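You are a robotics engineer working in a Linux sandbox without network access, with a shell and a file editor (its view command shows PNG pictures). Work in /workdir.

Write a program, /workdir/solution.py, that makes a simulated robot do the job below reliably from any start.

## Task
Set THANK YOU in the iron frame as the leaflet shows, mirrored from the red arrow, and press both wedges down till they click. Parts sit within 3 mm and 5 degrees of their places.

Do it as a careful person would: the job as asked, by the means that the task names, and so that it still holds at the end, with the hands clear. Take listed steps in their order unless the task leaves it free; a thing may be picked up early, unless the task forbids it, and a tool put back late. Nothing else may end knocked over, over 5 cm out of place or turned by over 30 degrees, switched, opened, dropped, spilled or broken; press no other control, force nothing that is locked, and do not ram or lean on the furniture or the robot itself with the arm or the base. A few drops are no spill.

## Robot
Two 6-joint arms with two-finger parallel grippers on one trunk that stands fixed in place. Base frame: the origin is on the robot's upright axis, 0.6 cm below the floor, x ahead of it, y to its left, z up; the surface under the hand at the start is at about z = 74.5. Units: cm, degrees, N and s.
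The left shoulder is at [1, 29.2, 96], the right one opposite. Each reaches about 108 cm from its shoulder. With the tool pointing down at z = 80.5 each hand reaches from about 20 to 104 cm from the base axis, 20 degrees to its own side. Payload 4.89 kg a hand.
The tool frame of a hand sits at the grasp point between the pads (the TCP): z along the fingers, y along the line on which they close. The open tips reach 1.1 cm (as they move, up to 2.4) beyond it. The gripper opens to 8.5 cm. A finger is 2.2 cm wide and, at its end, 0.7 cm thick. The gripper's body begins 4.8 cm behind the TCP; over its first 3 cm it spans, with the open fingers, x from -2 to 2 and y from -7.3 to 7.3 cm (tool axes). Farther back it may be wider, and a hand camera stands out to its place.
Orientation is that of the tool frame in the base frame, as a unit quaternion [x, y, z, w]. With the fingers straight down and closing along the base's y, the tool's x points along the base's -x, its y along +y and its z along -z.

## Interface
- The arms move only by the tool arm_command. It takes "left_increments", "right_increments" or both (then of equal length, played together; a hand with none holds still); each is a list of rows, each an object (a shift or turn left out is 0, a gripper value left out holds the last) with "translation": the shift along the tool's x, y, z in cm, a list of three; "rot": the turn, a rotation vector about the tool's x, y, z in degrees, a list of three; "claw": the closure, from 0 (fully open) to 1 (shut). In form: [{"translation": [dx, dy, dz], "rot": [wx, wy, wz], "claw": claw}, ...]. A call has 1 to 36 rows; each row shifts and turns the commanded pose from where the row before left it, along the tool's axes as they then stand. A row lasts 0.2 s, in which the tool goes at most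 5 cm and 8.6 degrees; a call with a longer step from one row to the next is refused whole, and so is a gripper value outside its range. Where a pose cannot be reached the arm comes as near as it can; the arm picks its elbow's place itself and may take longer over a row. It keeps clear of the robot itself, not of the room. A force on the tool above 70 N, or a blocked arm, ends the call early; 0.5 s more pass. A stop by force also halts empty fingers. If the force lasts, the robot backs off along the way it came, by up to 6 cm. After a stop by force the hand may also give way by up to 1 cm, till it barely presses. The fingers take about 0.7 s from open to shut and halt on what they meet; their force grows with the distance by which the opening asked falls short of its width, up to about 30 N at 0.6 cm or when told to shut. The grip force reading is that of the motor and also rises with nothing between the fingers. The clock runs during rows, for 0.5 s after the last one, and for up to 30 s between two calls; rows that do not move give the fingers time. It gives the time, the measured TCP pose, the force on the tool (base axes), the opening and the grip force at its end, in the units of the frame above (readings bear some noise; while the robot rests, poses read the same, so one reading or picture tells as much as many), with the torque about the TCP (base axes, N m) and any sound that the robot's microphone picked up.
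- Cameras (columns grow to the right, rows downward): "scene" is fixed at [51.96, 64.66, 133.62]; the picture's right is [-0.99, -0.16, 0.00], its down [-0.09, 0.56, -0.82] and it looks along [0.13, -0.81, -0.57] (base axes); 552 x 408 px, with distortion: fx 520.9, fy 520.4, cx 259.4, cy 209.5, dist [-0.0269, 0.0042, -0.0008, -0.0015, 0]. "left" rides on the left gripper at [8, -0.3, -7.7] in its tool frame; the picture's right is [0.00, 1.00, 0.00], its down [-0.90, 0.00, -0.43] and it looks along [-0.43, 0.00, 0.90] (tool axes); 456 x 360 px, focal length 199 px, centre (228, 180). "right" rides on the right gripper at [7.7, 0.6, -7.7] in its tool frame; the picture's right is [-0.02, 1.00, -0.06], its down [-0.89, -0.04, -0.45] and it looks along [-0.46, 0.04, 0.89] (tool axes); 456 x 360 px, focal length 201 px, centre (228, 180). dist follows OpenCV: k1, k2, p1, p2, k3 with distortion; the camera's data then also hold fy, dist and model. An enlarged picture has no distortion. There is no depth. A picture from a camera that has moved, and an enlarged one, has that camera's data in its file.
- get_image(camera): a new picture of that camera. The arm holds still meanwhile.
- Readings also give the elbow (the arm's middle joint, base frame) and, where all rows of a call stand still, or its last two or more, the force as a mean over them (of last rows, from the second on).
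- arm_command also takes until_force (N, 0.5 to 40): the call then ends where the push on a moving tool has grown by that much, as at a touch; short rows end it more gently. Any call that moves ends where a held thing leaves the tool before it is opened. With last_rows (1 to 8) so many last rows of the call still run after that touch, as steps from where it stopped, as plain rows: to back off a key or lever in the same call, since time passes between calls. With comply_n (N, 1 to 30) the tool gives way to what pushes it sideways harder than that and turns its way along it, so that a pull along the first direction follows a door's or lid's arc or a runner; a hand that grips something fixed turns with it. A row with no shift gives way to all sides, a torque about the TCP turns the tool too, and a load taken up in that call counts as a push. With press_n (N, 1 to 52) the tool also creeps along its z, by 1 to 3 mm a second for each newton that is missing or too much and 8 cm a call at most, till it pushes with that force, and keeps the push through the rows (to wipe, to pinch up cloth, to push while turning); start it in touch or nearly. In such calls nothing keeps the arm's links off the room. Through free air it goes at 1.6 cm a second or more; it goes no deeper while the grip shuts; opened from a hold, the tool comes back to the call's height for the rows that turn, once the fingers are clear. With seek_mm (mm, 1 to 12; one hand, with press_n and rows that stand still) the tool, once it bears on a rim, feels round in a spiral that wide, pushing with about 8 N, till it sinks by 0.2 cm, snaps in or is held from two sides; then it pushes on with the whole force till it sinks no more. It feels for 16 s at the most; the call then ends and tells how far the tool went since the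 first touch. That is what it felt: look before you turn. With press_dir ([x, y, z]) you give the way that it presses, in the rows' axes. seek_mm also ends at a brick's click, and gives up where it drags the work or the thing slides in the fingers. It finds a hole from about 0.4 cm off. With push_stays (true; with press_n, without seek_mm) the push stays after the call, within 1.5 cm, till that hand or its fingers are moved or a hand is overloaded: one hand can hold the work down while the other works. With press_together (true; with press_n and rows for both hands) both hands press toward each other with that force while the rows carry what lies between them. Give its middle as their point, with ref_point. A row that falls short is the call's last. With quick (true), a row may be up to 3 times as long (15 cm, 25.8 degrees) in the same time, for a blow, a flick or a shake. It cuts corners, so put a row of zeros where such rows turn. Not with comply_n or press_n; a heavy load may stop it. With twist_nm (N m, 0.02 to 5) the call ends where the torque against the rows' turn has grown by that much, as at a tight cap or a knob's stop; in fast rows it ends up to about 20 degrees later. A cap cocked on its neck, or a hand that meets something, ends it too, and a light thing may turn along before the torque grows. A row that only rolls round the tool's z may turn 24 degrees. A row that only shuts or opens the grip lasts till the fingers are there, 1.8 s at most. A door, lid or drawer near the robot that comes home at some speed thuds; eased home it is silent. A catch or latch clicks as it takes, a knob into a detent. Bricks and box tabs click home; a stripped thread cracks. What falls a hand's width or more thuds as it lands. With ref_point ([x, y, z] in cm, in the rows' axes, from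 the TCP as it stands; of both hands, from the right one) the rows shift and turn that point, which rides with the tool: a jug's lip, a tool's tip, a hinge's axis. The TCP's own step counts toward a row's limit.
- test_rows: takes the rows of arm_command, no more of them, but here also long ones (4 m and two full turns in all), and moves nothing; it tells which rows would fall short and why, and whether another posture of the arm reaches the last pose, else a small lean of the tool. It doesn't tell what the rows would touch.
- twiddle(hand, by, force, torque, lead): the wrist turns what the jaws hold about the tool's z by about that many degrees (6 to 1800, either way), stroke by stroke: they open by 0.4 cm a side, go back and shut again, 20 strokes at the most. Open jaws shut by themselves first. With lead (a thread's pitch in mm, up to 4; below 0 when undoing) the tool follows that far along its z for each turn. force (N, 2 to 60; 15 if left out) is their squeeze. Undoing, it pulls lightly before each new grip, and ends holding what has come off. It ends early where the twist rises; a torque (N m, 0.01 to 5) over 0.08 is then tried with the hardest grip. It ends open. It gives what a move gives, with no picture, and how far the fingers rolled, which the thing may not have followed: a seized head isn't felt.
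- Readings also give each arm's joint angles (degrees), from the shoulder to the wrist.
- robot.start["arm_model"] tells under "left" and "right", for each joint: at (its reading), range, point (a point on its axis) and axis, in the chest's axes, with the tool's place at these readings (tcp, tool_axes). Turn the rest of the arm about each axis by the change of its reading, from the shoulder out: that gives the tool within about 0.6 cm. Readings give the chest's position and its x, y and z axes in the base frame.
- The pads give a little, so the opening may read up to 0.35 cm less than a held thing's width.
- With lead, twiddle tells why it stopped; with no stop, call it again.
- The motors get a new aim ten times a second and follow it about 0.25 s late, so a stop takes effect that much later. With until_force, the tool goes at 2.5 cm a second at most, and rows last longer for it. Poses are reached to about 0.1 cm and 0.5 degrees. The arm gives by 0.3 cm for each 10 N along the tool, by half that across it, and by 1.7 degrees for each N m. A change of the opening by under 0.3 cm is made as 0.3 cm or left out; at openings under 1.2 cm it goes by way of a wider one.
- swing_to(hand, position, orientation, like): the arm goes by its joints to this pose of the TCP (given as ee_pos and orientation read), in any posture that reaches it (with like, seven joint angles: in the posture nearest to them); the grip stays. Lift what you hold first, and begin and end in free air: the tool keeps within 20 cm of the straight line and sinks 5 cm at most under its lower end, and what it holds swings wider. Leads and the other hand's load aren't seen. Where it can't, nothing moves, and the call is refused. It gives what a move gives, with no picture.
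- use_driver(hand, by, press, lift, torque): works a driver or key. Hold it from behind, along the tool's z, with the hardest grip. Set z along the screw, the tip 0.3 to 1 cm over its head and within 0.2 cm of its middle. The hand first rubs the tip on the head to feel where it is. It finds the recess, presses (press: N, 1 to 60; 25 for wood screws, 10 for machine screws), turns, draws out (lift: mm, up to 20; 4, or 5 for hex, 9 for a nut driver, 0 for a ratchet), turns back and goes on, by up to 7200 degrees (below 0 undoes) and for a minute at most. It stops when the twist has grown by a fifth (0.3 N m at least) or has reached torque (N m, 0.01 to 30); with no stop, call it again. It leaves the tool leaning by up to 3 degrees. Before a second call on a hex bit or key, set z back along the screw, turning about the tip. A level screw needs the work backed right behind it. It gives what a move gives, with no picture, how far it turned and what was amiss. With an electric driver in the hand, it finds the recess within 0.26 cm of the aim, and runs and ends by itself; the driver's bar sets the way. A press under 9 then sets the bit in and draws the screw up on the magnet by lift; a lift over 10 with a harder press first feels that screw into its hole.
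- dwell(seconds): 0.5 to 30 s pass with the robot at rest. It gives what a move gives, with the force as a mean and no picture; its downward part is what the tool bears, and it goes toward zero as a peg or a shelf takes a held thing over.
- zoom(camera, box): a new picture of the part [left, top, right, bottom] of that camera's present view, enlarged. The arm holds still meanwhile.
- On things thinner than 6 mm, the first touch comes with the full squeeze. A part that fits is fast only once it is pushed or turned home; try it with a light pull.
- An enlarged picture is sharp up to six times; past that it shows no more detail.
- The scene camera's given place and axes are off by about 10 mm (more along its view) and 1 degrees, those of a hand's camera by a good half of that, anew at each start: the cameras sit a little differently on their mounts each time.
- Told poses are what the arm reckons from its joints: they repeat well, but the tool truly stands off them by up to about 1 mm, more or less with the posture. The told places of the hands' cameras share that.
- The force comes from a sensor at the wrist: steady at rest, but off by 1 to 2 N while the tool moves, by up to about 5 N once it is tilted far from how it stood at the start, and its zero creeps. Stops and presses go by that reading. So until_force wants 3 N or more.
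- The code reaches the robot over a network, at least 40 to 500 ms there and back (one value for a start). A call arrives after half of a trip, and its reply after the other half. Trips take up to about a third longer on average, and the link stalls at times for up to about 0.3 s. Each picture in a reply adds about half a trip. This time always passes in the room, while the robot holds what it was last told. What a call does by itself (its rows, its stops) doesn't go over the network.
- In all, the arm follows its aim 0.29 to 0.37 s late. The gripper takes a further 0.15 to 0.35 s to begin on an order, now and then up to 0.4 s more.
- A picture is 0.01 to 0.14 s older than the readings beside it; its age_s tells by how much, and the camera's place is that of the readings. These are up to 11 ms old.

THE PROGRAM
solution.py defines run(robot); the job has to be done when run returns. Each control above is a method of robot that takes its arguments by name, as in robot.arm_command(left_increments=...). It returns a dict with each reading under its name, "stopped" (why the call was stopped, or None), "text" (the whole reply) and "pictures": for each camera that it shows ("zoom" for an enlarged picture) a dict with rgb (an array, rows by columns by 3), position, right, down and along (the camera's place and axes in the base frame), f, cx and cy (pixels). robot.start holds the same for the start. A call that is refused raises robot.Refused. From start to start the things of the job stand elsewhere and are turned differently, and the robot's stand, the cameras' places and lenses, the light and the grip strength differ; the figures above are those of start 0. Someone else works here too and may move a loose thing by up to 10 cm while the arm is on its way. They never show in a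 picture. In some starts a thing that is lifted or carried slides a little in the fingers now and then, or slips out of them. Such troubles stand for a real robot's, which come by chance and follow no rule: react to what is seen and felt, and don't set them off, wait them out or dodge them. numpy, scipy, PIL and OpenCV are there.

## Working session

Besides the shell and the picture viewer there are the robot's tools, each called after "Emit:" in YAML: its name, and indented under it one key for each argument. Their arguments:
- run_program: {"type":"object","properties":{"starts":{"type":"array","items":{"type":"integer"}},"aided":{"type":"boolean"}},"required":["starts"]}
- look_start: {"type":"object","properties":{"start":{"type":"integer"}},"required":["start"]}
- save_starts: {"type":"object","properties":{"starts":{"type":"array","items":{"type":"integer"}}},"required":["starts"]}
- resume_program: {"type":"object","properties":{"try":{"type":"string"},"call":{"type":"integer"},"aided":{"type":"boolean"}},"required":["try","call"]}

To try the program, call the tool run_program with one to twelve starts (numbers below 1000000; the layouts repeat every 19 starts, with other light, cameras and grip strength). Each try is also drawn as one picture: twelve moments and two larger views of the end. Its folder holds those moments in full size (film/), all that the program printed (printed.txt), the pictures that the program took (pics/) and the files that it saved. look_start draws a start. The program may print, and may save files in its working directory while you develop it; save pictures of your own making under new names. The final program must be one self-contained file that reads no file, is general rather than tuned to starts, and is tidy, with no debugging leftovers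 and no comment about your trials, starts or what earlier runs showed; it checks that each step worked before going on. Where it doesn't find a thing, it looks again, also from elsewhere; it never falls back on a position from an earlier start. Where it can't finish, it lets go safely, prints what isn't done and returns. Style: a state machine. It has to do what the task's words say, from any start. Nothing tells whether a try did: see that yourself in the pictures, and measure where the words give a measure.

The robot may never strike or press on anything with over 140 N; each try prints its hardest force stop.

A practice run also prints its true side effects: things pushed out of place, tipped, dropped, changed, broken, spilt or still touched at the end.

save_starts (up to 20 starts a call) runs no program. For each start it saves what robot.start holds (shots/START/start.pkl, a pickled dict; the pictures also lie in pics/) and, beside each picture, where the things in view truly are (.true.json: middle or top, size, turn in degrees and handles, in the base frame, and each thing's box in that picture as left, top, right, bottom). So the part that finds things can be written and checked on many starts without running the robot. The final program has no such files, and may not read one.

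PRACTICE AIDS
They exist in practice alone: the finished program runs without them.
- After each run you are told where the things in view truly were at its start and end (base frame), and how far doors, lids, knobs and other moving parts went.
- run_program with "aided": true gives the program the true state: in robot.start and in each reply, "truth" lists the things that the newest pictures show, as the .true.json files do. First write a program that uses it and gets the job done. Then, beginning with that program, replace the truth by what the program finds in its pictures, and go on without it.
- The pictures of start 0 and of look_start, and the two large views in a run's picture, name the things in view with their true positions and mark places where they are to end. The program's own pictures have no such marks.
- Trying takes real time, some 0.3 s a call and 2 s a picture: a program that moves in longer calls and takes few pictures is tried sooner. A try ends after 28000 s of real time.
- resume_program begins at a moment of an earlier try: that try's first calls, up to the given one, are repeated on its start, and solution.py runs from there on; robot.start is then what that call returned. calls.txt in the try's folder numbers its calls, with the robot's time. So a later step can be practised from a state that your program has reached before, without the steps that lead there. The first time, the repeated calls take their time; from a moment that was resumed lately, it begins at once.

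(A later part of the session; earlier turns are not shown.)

View /workdir/tmp/all_scene1.png

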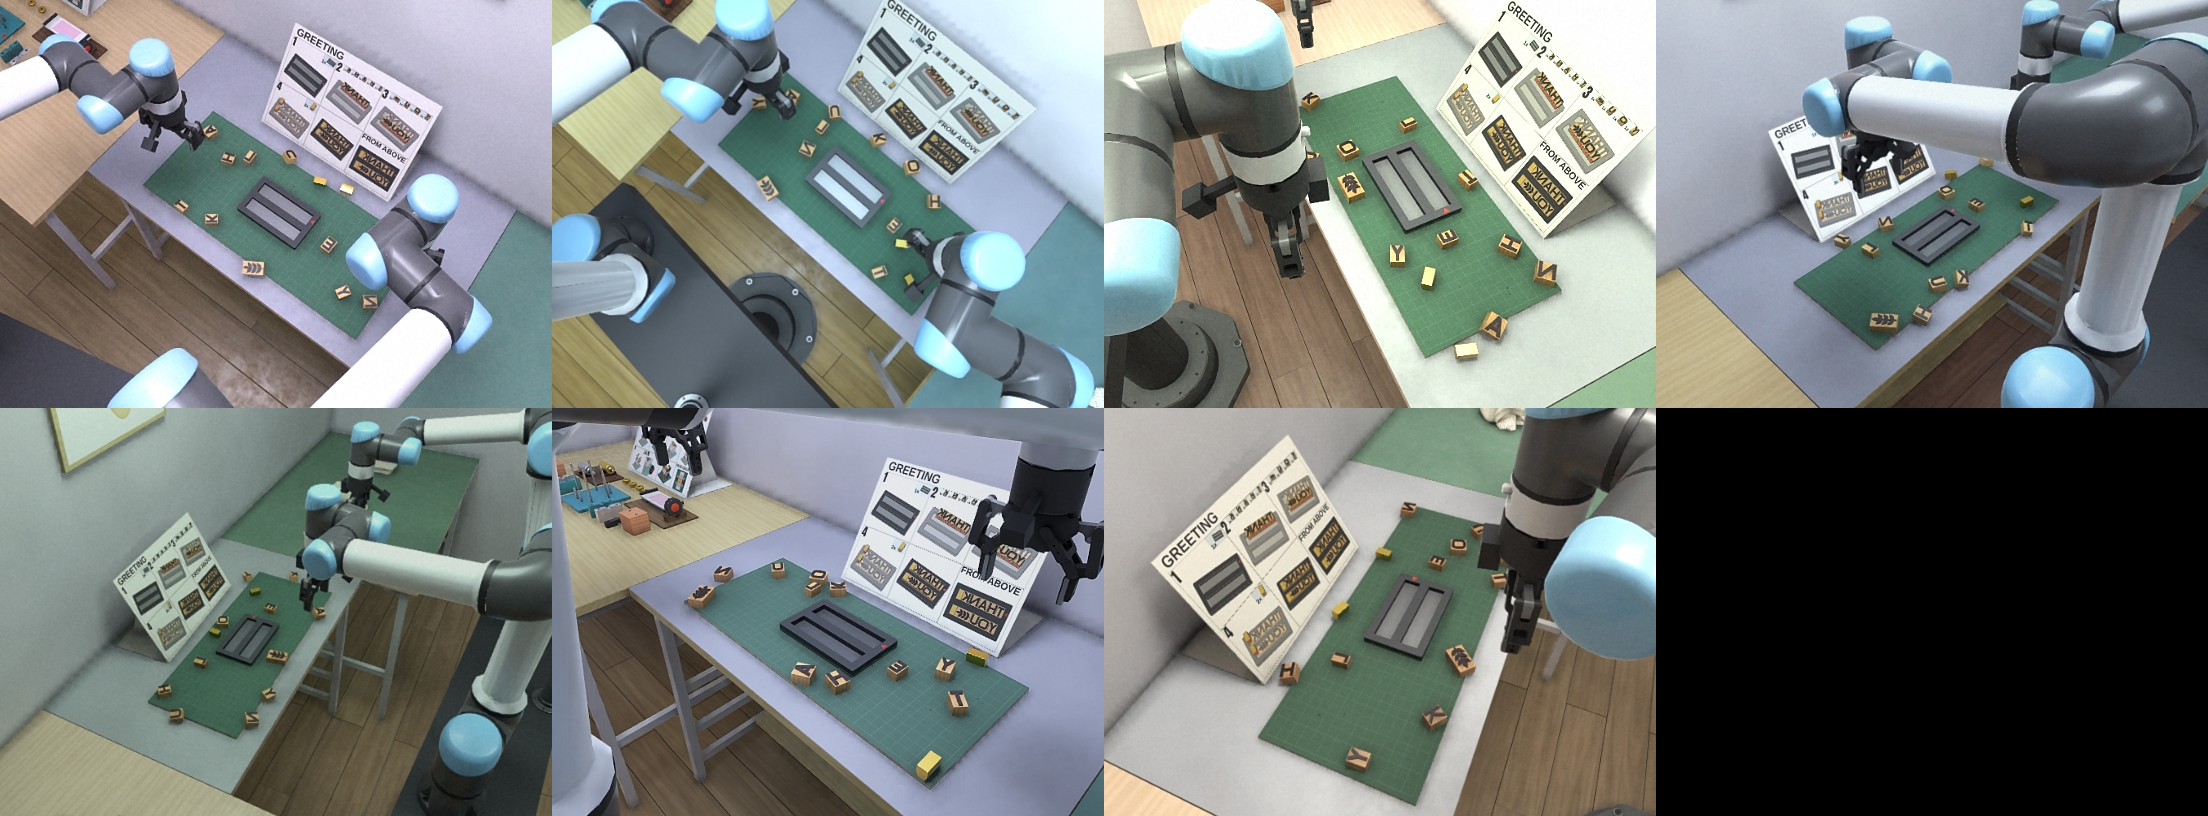

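View /workdir/tmp/all_left0.png

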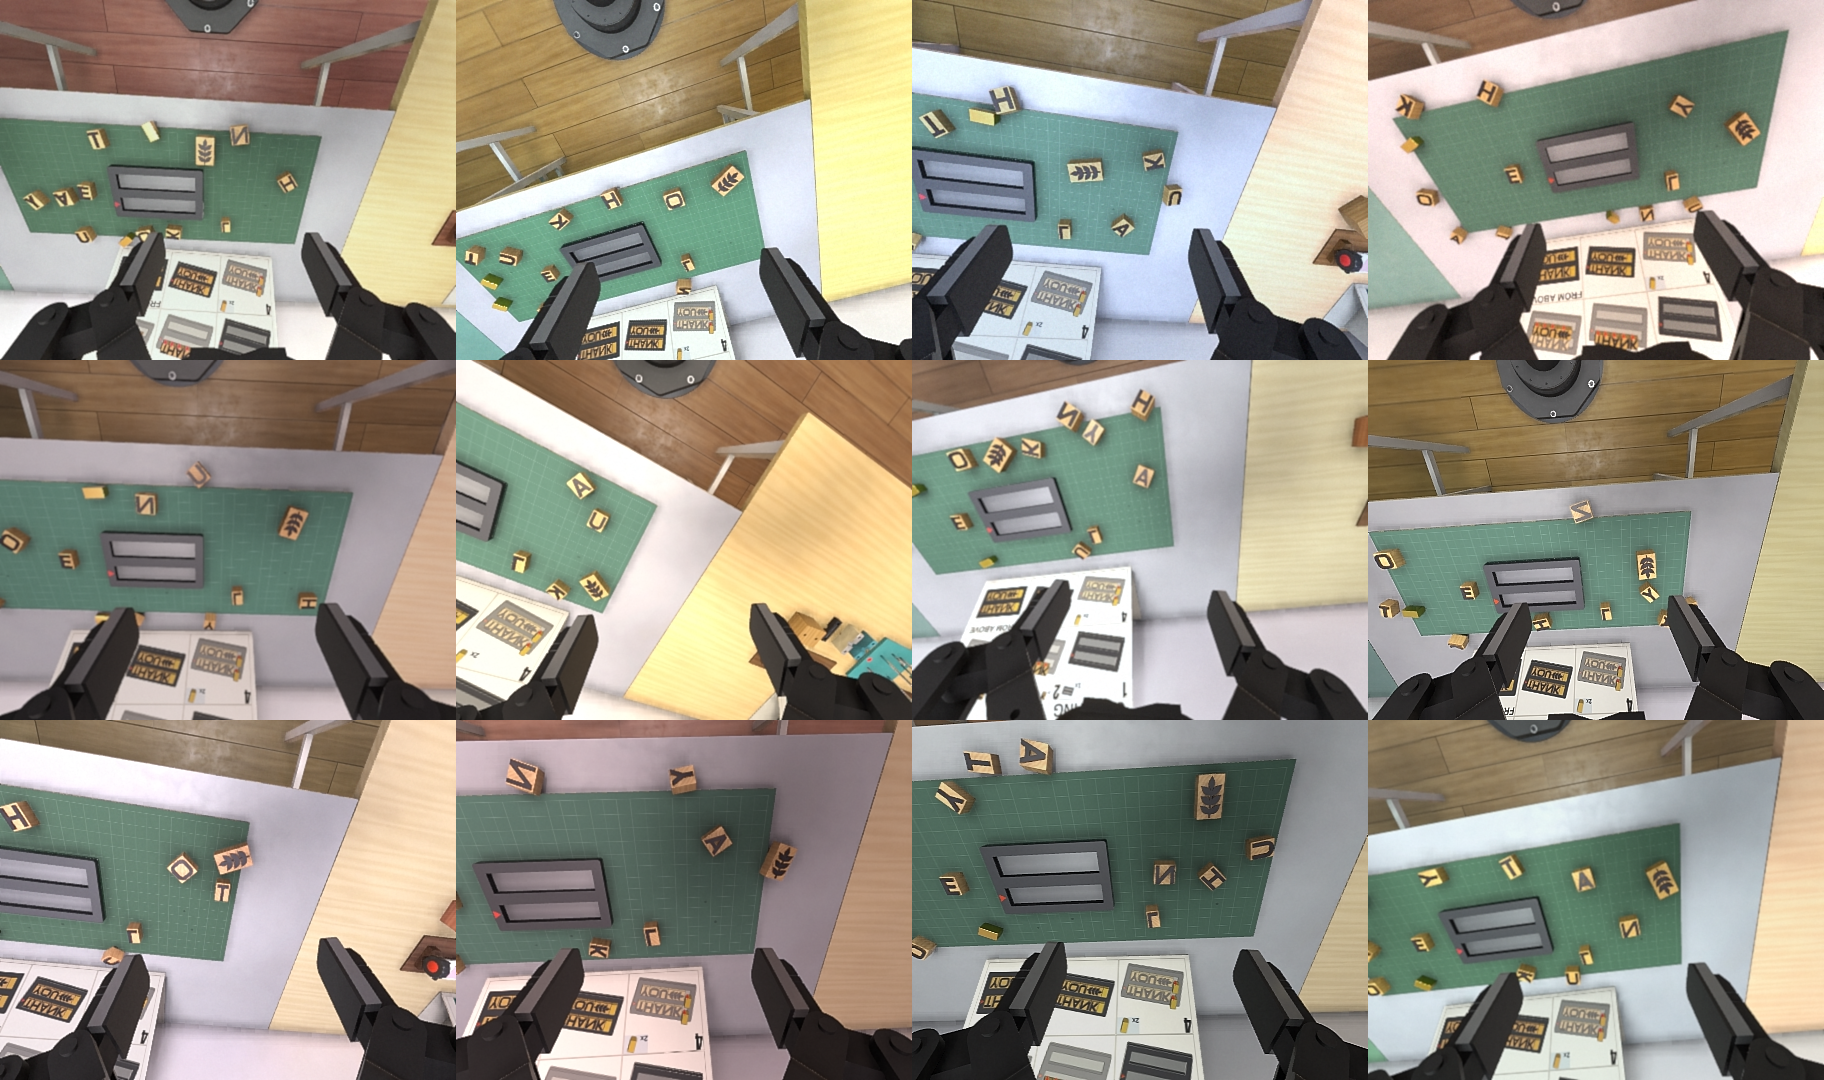

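```bash
cd /workdir; cat > solution.py <<'E'
import numpy as np, pickle, time
from scipy.spatial.transform import Rotation as Rot
def down(yaw,pitch=0):
    return Rot.from_euler('z',yaw,degrees=True)*Rot.from_quat([0,1,0,0])*Rot.from_euler('y',pitch,degrees=True)
def proj(p,P):
    d=np.array(P)-p['position']; return np.array([p['cx']+p['f']*(d@p['right'])/(d@p['along']),p['cy']+p['f']*(d@p['down'])/(d@p['along'])])
def run(robot):
    s=robot.start
    print([k for k in s], dir(robot))
    T={t['name']:t for t in s['truth']}
    W=[t for t in s['truth'] if 'wedge' in t['name']]
    print(s['truth'])
    fr=T['iron type frame']
    def look(hand,target,dist,yaw,pitch,half,name):
        R=down(yaw,pitch)
        cam=np.array([8,0,-7.7]); al=np.array([-.43,0,.9])
        pos=np.array(target)-R.apply(cam+al*dist)
        t=time.time()
        try:
            r=robot.swing_to(hand=hand,position=list(pos),orientation=list(R.as_quat()))
        except robot.Refused as e:
            print('refused',e); return
        print(r['text'],time.time()-t)
        t=time.time()
        r=robot.get_image(camera=hand); print(r['text'],list(r),time.time()-t)
        p=r['pictures'][hand]; c=proj(p,target); h=half*200/dist
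        t=time.time()
        r=robot.zoom(camera=hand,box=[int(c[0]-h),int(c[1]-h*.79),int(c[0]+h),int(c[1]+h*.79)])
        print(r['text'],{k:(v if k!='rgb' else v.shape) for k,v in r['pictures']['zoom'].items()},time.time()-t)
    c=np.array(fr['centre'])
    look('left',c,25,0,25,12,'f')
    look('left',c+[0,7,0],22,90,-20,5,'f')
    look('left',c+[0,7,0],22,0,25,5,'f')
    look('left',c+[26,12,15],35,0,-25,14,'f')
    look('left',c+[26,-6,15],35,0,-25,14,'f')
    look('left',c+[22,12,6],30,0,-25,12,'f')
    look('left',c+[22,-6,6],30,0,-25,12,'f')
    r=robot.swing_to(hand='left',position=[50,40,105],orientation=[0,1,0,0])
    for w in W:
        look('right',w['centre'],22,0,25,3.5,'w')
        look('right',w['centre'],25,0,-20,3.5,'w')
        look('right',w['centre'],25,70,-20,3.5,'w')
    t=time.time()
    r=robot.arm_command(right_increments=[{'translation':[0,0,-2]}])
    print(r['text'],list(r),list(r['pictures']),time.time()-t)
    print(robot.test_rows(right_increments=[{'translation':[0,0,-2]},{'rot':[0,0,170]},{'rot':[0,0,170]}]))
E
```

```text
(no output)
```

Emit:
run_program:
  starts: [4]
  aided: true

```text
start 4: the program ran to its end; ended at 34 s after 40 calls; force stops 0; side effects: none; picture: runs/003_start4/film.png
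truly, at the start (base frame, cm): letter t block middle [61.3, -29.5, 75.6], turned 116.0 degrees; letter h block middle [76.4, 35.4, 75.6], turned 178.0 degrees; letter a block middle [75.5, -31.0, 75.6], turned 136.0 degrees; letter n block middle [54.7, 5.3, 75.6], turned -97.0 degrees; letter k block middle [81.0, -2.0, 75.2], turned -35.0 degrees; letter y block middle [81.9, 14.6, 75.2], turned -101.0 degrees; letter o block middle [61.1, -20.2, 75.6], turned 45.0 degrees; letter u block middle [50.2, 14.5, 74.8], turned 129.0 degrees; sprig block middle [58.9, 30.7, 75.6], turned 161.0 degrees; brass wedge middle [52.5, -2.9, 75.5], turned 1.0 degrees; brass wedge middle [80.8, -8.9, 74.6], turned -8.0 degrees; iron type frame middle [66.2, 4.9, 75.2], turned -93.0 degrees; green project board middle [65.8, 4.9, 74.1], turned -93.0 degrees; letter l block middle [74.7, 20.8, 75.6], turned -88.0 degrees; letter e block middle [65.3, -11.4, 75.6], turned -95.0 degrees
truly, at the end (base frame, cm): letter t block middle [61.3, -29.5, 75.6], turned 116.0 degrees; letter h block middle [76.4, 35.4, 75.6], turned 178.0 degrees; letter a block middle [75.5, -31.0, 75.6], turned 136.0 degrees; letter n block middle [54.7, 5.3, 75.6], turned -97.0 degrees; letter k block middle [81.0, -2.0, 75.2], turned -35.0 degrees; letter y block middle [81.9, 14.6, 75.2], turned -101.0 degrees; letter o block middle [61.1, -20.2, 75.6], turned 45.0 degrees; letter u block middle [50.2, 14.5, 74.8], turned 129.0 degrees; sprig block middle [58.9, 30.7, 75.6], turned 161.0 degrees; brass wedge middle [52.5, -2.9, 75.5], turned 1.0 degrees; brass wedge middle [80.8, -8.9, 74.6], turned -8.0 degrees; letter e block middle [65.3, -11.4, 75.6], turned -95.0 degrees; greeting leaflet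 middle [95.0, 2.9, 87.0], turned -92.0 degrees; iron type frame middle [66.2, 4.9, 75.2], turned -93.0 degrees; green project board middle [65.8, 4.9, 74.1], turned -93.0 degrees; letter l block middle [74.7, 20.8, 75.6], turned -88.0 degrees
 end (1 is at the shoulder); short by 0.1 cm and 99.0 degrees; another posture of the arm reaches the last pose)', 'right hand would fall short': 'row 3 (row 3: joint 6 at its end (1 is at the shoulder); short by 0.1 cm and 99.0 degrees; another posture of the arm reaches the last pose)', 'truth': [{'name': 'letter t block', 'centre': [61.3, -29.5, 75.6], 'size': [2.2, 3.3, 2.2], 'yaw': 116.0, 'tilt': 0, 'foot_top_z': [74.5, 76.7]}, {'name': 'letter h block', 'centre': [76.4, 35.4, 75.6], 'size': [2.8, 3.3, 2.2], 'yaw': 178.0, 'tilt': 0, 'foot_top_z': [74.5, 76.7]}, {'name': 'letter a block', 'centre': [75.5, -31.0, 75.6], 'size': [3.0, 3.3, 2.2], 'yaw': 136.0, 'tilt': 0, 'foot_top_z': [74.5, 76.7]}, {'name': 'letter n block', 'centre': [54.7, 5.3, 75.6], 'size': [3.2, 3.3, 2.2], 'yaw': -97.0, 'tilt': 0, 'foot_top_z': [74.5, 76.7]}, {'name': 'letter k block', 'centre': [81.0, -2.0, 75.2], 'size': [2.6, 3.3, 2.2], 'yaw': -35.0, 'tilt': 26, 'foot_top_z': [73.7, 76.8]}, {'name': 'letter y block', 'centre': [81.9, 14.6, 75.2], 'size': [2.4, 3.3, 2.2], 'yaw': -101.0, 'tilt': 17, 'foot_top_z': [73.7, 76.8]}, {'name': 'letter o block', 'centre': [61.1, -20.2, 75.6], 'size': [3.4, 3.3, 2.2], 'yaw': 45.0, 'tilt': 0, 'foot_top_z': [74.5, 76.7]}, {'name': 'letter u block', 'centre': [50.2, 14.5, 74.8], 'size': [2.7, 3.3, 2.2], 'yaw': 129.0, 'tilt': 0, 'foot_top_z': [73.7, 75.9]}, {'name': 'sprig block', 'centre': [58.9, 30.7, 75.6], 'size': [5.3, 3.3, 2.2], 'yaw': 161.0, 'tilt': 0, 'foot_top_z': [74.5, 76.7]}, {'name': 'brass wedge', 'centre':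 [52.5, -2.9, 75.5], 'size': [1.7, 3.2, 2.0], 'yaw': 1.0, 'tilt': 0, 'foot_top_z': [74.5, 76.5]}, {'name': 'brass wedge', 'centre': [80.8, -8.9, 74.6], 'size': [1.7, 3.2, 2.0], 'yaw': -8.0, 'tilt': 90, 'foot_top_z': [73.7, 75.4]}, {'name': 'letter e block', 'centre': [65.3, -11.4, 75.6], 'size': [2.3, 3.2, 2.2], 'yaw': -95.0, 'tilt': 0, 'foot_top_z': [74.5, 76.6]}, {'name': 'greeting leaflet', 'centre': [95.0, 2.9, 87.0], 'size': [42.0, 19.3, 26.5], 'yaw': -92.0, 'tilt': 0, 'foot_top_z': [73.7, 100.2]}, {'name': 'iron type frame', 'centre': [66.2, 4.9, 75.2], 'size': [18.7, 11.7, 1.5], 'yaw': -93.0, 'tilt': 0, 'foot_top_z': [74.5, 76.0]}, {'name': 'green project board', 'centre': [65.8, 4.9, 74.1], 'size': [71.3, 27.9, 0.8], 'yaw': -93.0, 'tilt': 0, 'foot_top_z': [73.7, 74.5]}, {'name': 'letter l block', 'centre': [74.7, 20.8, 75.6], 'size': [2.0, 3.3, 2.3], 'yaw': -88.0, 'tilt': 0, 'foot_top_z': [74.5, 76.7]}], 'pictures': {}}
```

Emit:
save_starts:
  starts: [19,20,21,22,23,24,25,26,27,28,29,30,31,32,33,34,35,36,37,38]

```text
shots/19: start.pkl, pics/000_scene.true.json, pics/000_right.true.json, pics/000_left.true.json
shots/20: start.pkl, pics/000_scene.true.json, pics/000_right.true.json, pics/000_left.true.json
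shots/21: start.pkl, pics/000_scene.true.json, pics/000_right.true.json, pics/000_left.true.json
shots/22: start.pkl, pics/000_scene.true.json, pics/000_right.true.json, pics/000_left.true.json
shots/23: start.pkl, pics/000_scene.true.json, pics/000_right.true.json, pics/000_left.true.json
shots/24: start.pkl, pics/000_scene.true.json, pics/000_right.true.json, pics/000_left.true.json
shots/25: start.pkl, pics/000_scene.true.json, pics/000_right.true.json, pics/000_left.true.json
shots/26: start.pkl, pics/000_scene.true.json, pics/000_right.true.json, pics/000_left.true.json
shots/27: start.pkl, pics/000_scene.true.json, pics/000_right.true.json, pics/000_left.true.json
shots/28: start.pkl, pics/000_scene.true.json, pics/000_right.true.json, pics/000_left.true.json
shots/29: start.pkl, pics/000_scene.true.json, pics/000_right.true.json, pics/000_left.true.json
shots/30: start.pkl, pics/000_scene.true.json, pics/000_right.true.json, pics/000_left.true.json
shots/31: start.pkl, pics/000_scene.true.json, pics/000_right.true.json, pics/000_left.true.json
shots/32: start.pkl, pics/000_scene.true.json, pics/000_right.true.json, pics/000_left.true.json
shots/33: start.pkl, pics/000_scene.true.json, pics/000_right.true.json, pics/000_left.true.json
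shots/34: start.pkl, pics/000_scene.true.json, pics/000_right.true.json, pics/000_left.true.json
shots/35: start.pkl, pics/000_scene.true.json, pics/000_right.true.json, pics/000_left.true.json
shots/36: start.pkl, pics/000_scene.true.json, pics/000_right.true.json, pics/000_left.true.json
shots/37: start.pkl, pics/000_scene.true.json, pics/000_right.true.json, pics/000_left.true.json
shots/38: start.pkl, pics/000_scene.true.json, pics/000_right.true.json, pics/000_left.true.json
```

```bash
cd /workdir; ls -R runs/003_start4 | tr '\n' ' '; cut -c1-400 runs/003_start4/printed.txt | head -30; cut -c1-600 runs/003_start4/printed.txt | tail -22; head -c 1200 runs/003_start4/calls.txt; python3 - <<'E'
import json,pickle,numpy as np
for i in [0,19,38,1,20,4,23]:
    T={}
    for cam in ['scene','left','right']:
        for t in json.load(open(f'/workdir/shots/{i}/pics/000_{cam}.true.json'))['things']:
            T[(t['name'],tuple(t['centre']))]=t
    fr=[t for t in T.values() if 'frame' in t['name']][0]
    a=np.radians(fr['yaw']+90); R=np.array([[np.cos(a),np.sin(a)],[-np.sin(a),np.cos(a)]])
    print('==',i,fr['centre'],fr['size'],fr['yaw'],len(T))
    s=''
    for k,t in sorted(T.items()):
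        n=t['name'].replace('letter ','').replace(' block','').replace('brass ','')
        if 'frame' in n: continue
        p=R@(np.array(t['centre'][:2])-fr['centre'][:2])
        s+=f" {n}({p[0]:.0f},{p[1]:.0f})"+(f"t{t['tilt']}" if t['tilt'] else '')+(str(t['size']) if len(n)>6 else '')
    print(s)
E
```

```text
runs/003_start4: calls.txt film film.png pics printed.txt solution.py  runs/003_start4/film: 00_0s.png 01_5s.png 02_5s.png 03_11s.png 04_11s.png 05_18s.png 06_18s.png 07_24s.png 08_24s.png 09_30s.png 10_30s.png 11_34s.png  runs/003_start4/pics: 000_left.json 000_left.png 000_right.json 000_right.png 000_scene.json 000_scene.png 002_left.json 002_left.png 003_zoom.json 003_zoom.png 006_left.json 006_left.png 007_zoom.json 007_zoom.png 009_left.json 009_left.png 010_zoom.json 010_zoom.png 013_left.json 013_left.png 014_zoom.json 014_zoom.png 016_left.json 016_left.png 017_zoom.json 017_zoom.png 019_left.json 019_left.png 020_zoom.json 020_zoom.png 023_left.json 023_left.png 024_zoom.json 024_zoom.png 027_right.json 027_right.png 028_zoom.json 028_zoom.png 031_right.json 031_right.png 032_zoom.json 032_zoom.png 034_right.json 034_right.png 035_zoom.json 035_zoom.png 039_right.json 039_right.png 040_zoom.json 040_zoom.png 042_right.json 042_right.png 043_zoom.json 043_zoom.png ['stopped', 'text', 't', 'left_ee_pos', 'left_orientation', 'left_wrist_force', 'left_ft_torque', 'left_finger_gap', 'left_grip_force', 'left_joint angles', 'left_elbow', 'right_ee_pos', 'right_orientation', 'right_wrist_force', 'right_ft_torque', 'right_finger_gap', 'right_grip_force', 'right_joint angles', 'right_elbow', 'chest position', 'chest axes', 'truth', 'pictures', 'arm_model'] ['Refused
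[{'name': 'letter t block', 'centre': [61.3, -29.5, 75.6], 'size': [2.2, 3.3, 2.2], 'yaw': 116.0, 'tilt': 0, 'foot_top_z': [74.5, 76.7]}, {'name': 'letter h block', 'centre': [76.4, 35.4, 75.6], 'size': [2.8, 3.3, 2.2], 'yaw': 178.0, 'tilt': 0, 'foot_top_z': [74.5, 76.7]}, {'name': 'letter a block', 'centre': [75.5, -31.0, 75.6], 'size': [3.0, 3.3, 2.2], 'yaw': 136.0, 'tilt': 0, 'foot_top_z': [74.
t: 2.0
left_ee_pos: [69.98, 4.83, 89.81]
left_orientation: [0.002, 0.976, 0.0, -0.216]
left_wrist_force: [-0.2, 0.5, 0.3]
left_ft_torque: [-0.04, -0.02, -0.01]
left_finger_gap: 8.5
left_grip_force: 0.0
left_joint angles: [17.3, 53.0, 0.0, 45.4, 74.5, 82.8, 15.6]
left_elbow: [38.19, 31.2, 121.62]
right_ee_pos: [65.47, -41.83, 99.86]
right_orientation: [0.001, 1.0, 0.0, 0.0]
right_wrist_force: [-0.1, 0.0, 0.4]
right_ft_torque: [0.0, -0.02, 0.0]
right_finger_gap: 8.5
right_grip_force: 0.0
right_joint angles: [-12.8, 14.9, 0.0, 94.4, 109.4, 90.0, -12.8]
right_elbow: [16.8, -43.8, 137.08]
chest position: [0.02, -0.01, 96.01]
chest axes: [[1.0, -0.0002, 0.0], [0.0002, 1.0, 0.0], [0.0, 0.0, 1.0]] 1.0097589492797852
taken ['stopped', 'text', 'taken', 'truth', 'pictures'] 0.3335607051849365
2.38 times; it has an f, cx and cy of its own {'position': array([ 65.99,   5.01, 100.27]), 'right': array([2.390e-02, 9.997e-01, 3.000e-04]), 'down': array([ 0.9996, -0.0239, -0.0189]), 'along': array([-1.890e-02,  8.000e-04, -9.998e-01]), 'f': 537.5, 'cx': 230.4, 'cy': 166.9, 'age_s': 0.028, 'rgb': (360, 456, 3)} 0.27960920333862305
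t: 5.2
left_ee_pos: [66.18, 6.37, 86.08]
left_orientation: [-0.696, 0.696, 0.122, 0.123]
left_wrist_force: [-0.2, 0.0, 0.0]
left_ft_torque: [0.02, -0.05, 0.01]
left_finger_gap: 8.5
left_grip_force: 0.0
8.14 times; it has an f, cx and cy of its own {'position': array([ 74.9 , -25.5 ,  92.33]), 'right': array([-0.9182,  0.3863,  0.0887]), 'down': array([0.3447, 0.6675, 0.66  ]), 'along': array([ 0.1957,  0.6366, -0.746 ]), 'f': 1954.3, 'cx': 276.9, 'cy': 74.1, 'age_s': 0.033, 'rgb': (360, 456, 3)} 0.2601001262664795
t: 33.7
left_ee_pos: [50.0, 40.01, 105.04]
left_orientation: [0.001, 1.0, 0.0, 0.0]
left_wrist_force: [-0.2, -0.8, 0.3]
left_ft_torque: [0.11, -0.03, 0.0]
left_finger_gap: 8.5
left_grip_force: 0.1
left_joint angles: [-15.1, -8.5, 0.0, 111.4, 103.0, 90.0, -15.2]
left_elbow: [0.19, 39.7, 137.99]
right_ee_pos: [77.97, -16.75, 89.5]
right_orientation: [-0.566, 0.806, 0.099, 0.142]
right_wrist_force: [0.2, -0.2, 0.7]
right_ft_torque: [0.0, 0.05, 0.03]
right_finger_gap: 8.5
right_grip_force: 0.0
right_joint angles: [3.4, 37.4, 0.0, 81.4, 127.1, 71.9, -65.4]
right_elbow: [31.7, -39.79, 129.79]
right joints allow a turn about the tool's z of: [240.0, -110.0]
chest position: [0.01, -0.01, 96.01]
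chest axes: [[1.0, 0.0, 0.0], [0.0, 1.0, 0.0], [0.0, 0.0, 1.0]] ['stopped', 'text', 't', 'left_ee_pos', 'left_orientation', 'left_wrist_force', 'left_ft_torque', 'left_finger_gap', 'left_grip_force', 'left_joint angles', 'left_elbow', 'right_ee_pos', 'right_orientation', 'right_wrist_force', 'right_ft_torque', 'right_finger_gap', 'right_grip_force', 'right_joint angles', 'right_elbow', "right joints allow a turn about the tool's z of", 'chest position', 'chest axes', 'truth', 'pictures'] [] 0.5010347366333008
{'stopped': None, 'text': 'right hand would fall short: row 3 (row 3: joint 6 at its end (1 is at the shoulder); short by 0.1 cm and 99.0 degrees; another posture of the arm reaches the last pose)', 'right hand would fall short': 'row 3 (row 3: joint 6 at its end (1 is at the shoulder); short by 0.1 cm and 99.0 degrees; another posture of the arm reaches the last pose)', 'truth': [{'name': 'letter t block', 'centre': [61.3, -29.5, 75.6], 'size': [2.2, 3.3, 2.2], 'yaw': 116.0, 'tilt': 0, 'foot_top_z': [74.5, 76.7]}, {'name': 'letter h block', 'centre': [76.4, 35.4, 75.6], 'size': [2.8, 3.3, 2.2
1 2.0 s swing_to
2 2.1 s get_image
3 2.2 s zoom
4 5.2 s swing_to
5 5.3 s get_image
6 5.4 s zoom
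7 8.5 s swing_to
8 8.6 s get_image
9 8.7 s zoom
10 10.6 s swing_to
11 10.7 s get_image
12 10.8 s zoom
13 12.2 s swing_to
14 12.5 s get_image
15 12.6 s zoom
16 15.1 s swing_to
17 15.2 s get_image
18 15.4 s zoom
19 17.7 s swing_to
20 17.8 s get_image
21 17.9 s zoom
22 19.8 s swing_to
23 21.5 s swing_to
24 21.6 s get_image
25 21.7 s zoom
26 23.9 s swing_to
27 24.0 s get_image
28 24.1 s zoom
29 26.9 s swing_to
30 27.0 s get_image
31 27.1 s zoom
32 29.6 s swing_to
33 29.7 s get_image
34 29.8 s zoom
35 32.4 s swing_to
36 32.5 s get_image
37 32.7 s zoom
38 33.7 s arm_command
39 33.8 s test_rows
== 0 [69.1, -8.5, 76.2] [20.9, 13.1, 1.7] -93.0 15
 wedge(-15,0) wedge(14,-9) green project board(-0,-0)[70.9, 29.5, 0.8] a(2,-22) e(-0,-16) h(-5,29) k(11,3) l(8,16) n(-15,18) o(12,-4) t(-12,-11) u(13,-20) y(3,-29) sprig(-11,11)
== 19 [69.1, -8.5, 76.2] [20.9, 13.1, 1.7] -93.0 15
 wedge(-15,0) wedge(14,-9) green project board(-0,-0)[70.9, 29.5, 0.8] a(2,-22) e(-0,-16) h(-5,29) k(11,3) l(8,16) n(-15,18) o(12,-4) t(-12,-11) u(13,-20) y(3,-29) sprig(-11,11)
== 38 [69.1, -8.5, 76.2] [20.9, 13.1, 1.7] -93.0 15
 wedge(-15,0) wedge(14,-9) green project board(-0,-0)[70.9, 29.5, 0.8] a(2,-22) e(-0,-16) h(-5,29) k(11,3) l(8,16) n(-15,18) o(12,-4) t(-12,-11) u(13,-20) y(3,-29) sprig(-11,11)
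== 1 [76.2, 7.8, 75.4] [20.4, 12.8, 1.7] -76.0 15
 wedge(-3,-31) wedge(5,-33) green project board(-1,0)[71.6, 29.4, 0.8] a(11,-24) e(-0,-16) h(-14,7) k(-13,-6) l(8,16) n(16,13)t12 o(-10,19) t(-11,-29) u(-8,-22) y(7,-16) sprig(-11,30)
== 20 [76.2, 7.8, 75.4] [20.4, 12.8, 1.7] -76.0 15
 wedge(-3,-31) wedge(5,-33) green project board(-1,0)[71.6, 29.4, 0.8] a(11,-24) e(-0,-16) h(-14,7) k(-13,-6) l(8,16) n(16,13)t12 o(-10,19) t(-11,-29) u(-8,-22) y(7,-16) sprig(-11,30)
== 4 [66.2, 4.9, 75.2] [18.7, 11.7, 1.5] -93.0 15
 wedge(-13,-9) wedge(15,-13)t90 green project board(-0,-0)[71.3, 27.9, 0.8] a(11,-35) e(-0,-16) h(9,31) k(15,-6)t26 l(8,16) n(-12,-0) o(-4,-25) t(-3,-35) u(-16,9) y(15,11)t17 sprig(-9,25)
== 23 [66.2, 4.9, 75.2] [18.7, 11.7, 1.5] -93.0 16
 wedge(-13,-9) wedge(16,-13)t90 green project board(-0,-0)[71.3, 27.9, 0.8] greeting leaflet(29,-0)[42.0, 19.3, 26.5] a(11,-35) e(-0,-16) h(9,31) k(15,-6)t23 l(8,16) n(-12,-0) o(-4,-25) t(-3,-35) u(-16,9) y(15,11)t17 sprig(-9,25)
```

View /workdir/runs/003_start4/film.png

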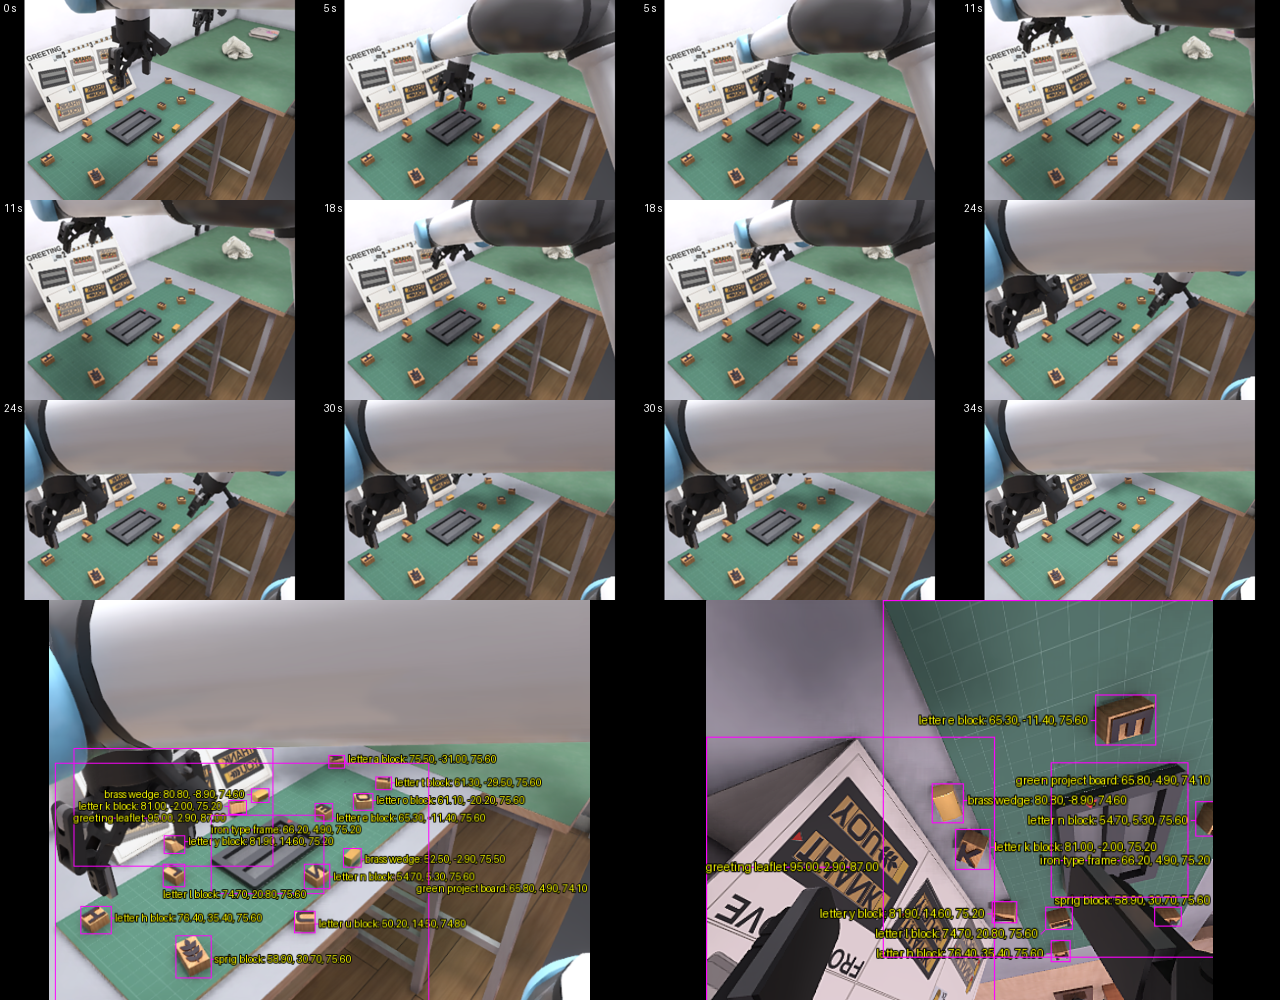

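```bash
cd /workdir; cat > mont.py <<'E'
import sys,cv2,numpy as np
def mont(files,out,cols=3,rot=False,scale=1,label=True):
    ims=[]
    for f in files:
        im=cv2.imread(f) if isinstance(f,str) else f
        if rot: im=im[::-1,::-1].copy()
        if scale!=1: im=cv2.resize(im,None,fx=scale,fy=scale,interpolation=cv2.INTER_CUBIC if scale>1 else cv2.INTER_AREA)
        if isinstance(f,str) and label: cv2.putText(im,f.split('/')[-1][:-4],(2,12),0,.45,(0,255,255),1)
        ims.append(im)
    h=max(i.shape[0] for i in ims); w=max(i.shape[1] for i in ims)
    rows=(len(ims)+cols-1)//cols
    M=np.zeros((rows*h,cols*w,3),np.uint8)
    for k,i in enumerate(ims): M[k//cols*h:k//cols*h+i.shape[0],k%cols*w:k%cols*w+i.shape[1]]=i
    cv2.imwrite(out,M)
if __name__=='__main__':
    mont(sys.argv[4:],sys.argv[1],int(sys.argv[2]),scale=abs(float(sys.argv[3])),rot=float(sys.argv[3])<0)
E
P=runs/003_start4/pics; python3 mont.py tmp/a.png 2 -1.7 $P/014_zoom.png $P/017_zoom.png $P/020_zoom.png $P/024_zoom.png;  python3 mont.py tmp/b.png 3 1.2 $P/003_zoom.png $P/007_zoom.png $P/010_zoom.png $P/028_zoom.png $P/032_zoom.png $P/035_zoom.png $P/04*_zoom.png; ls $P | tail -5
```

```text
040_zoom.png
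042_right.json
042_right.png
043_zoom.json
043_zoom.png
```

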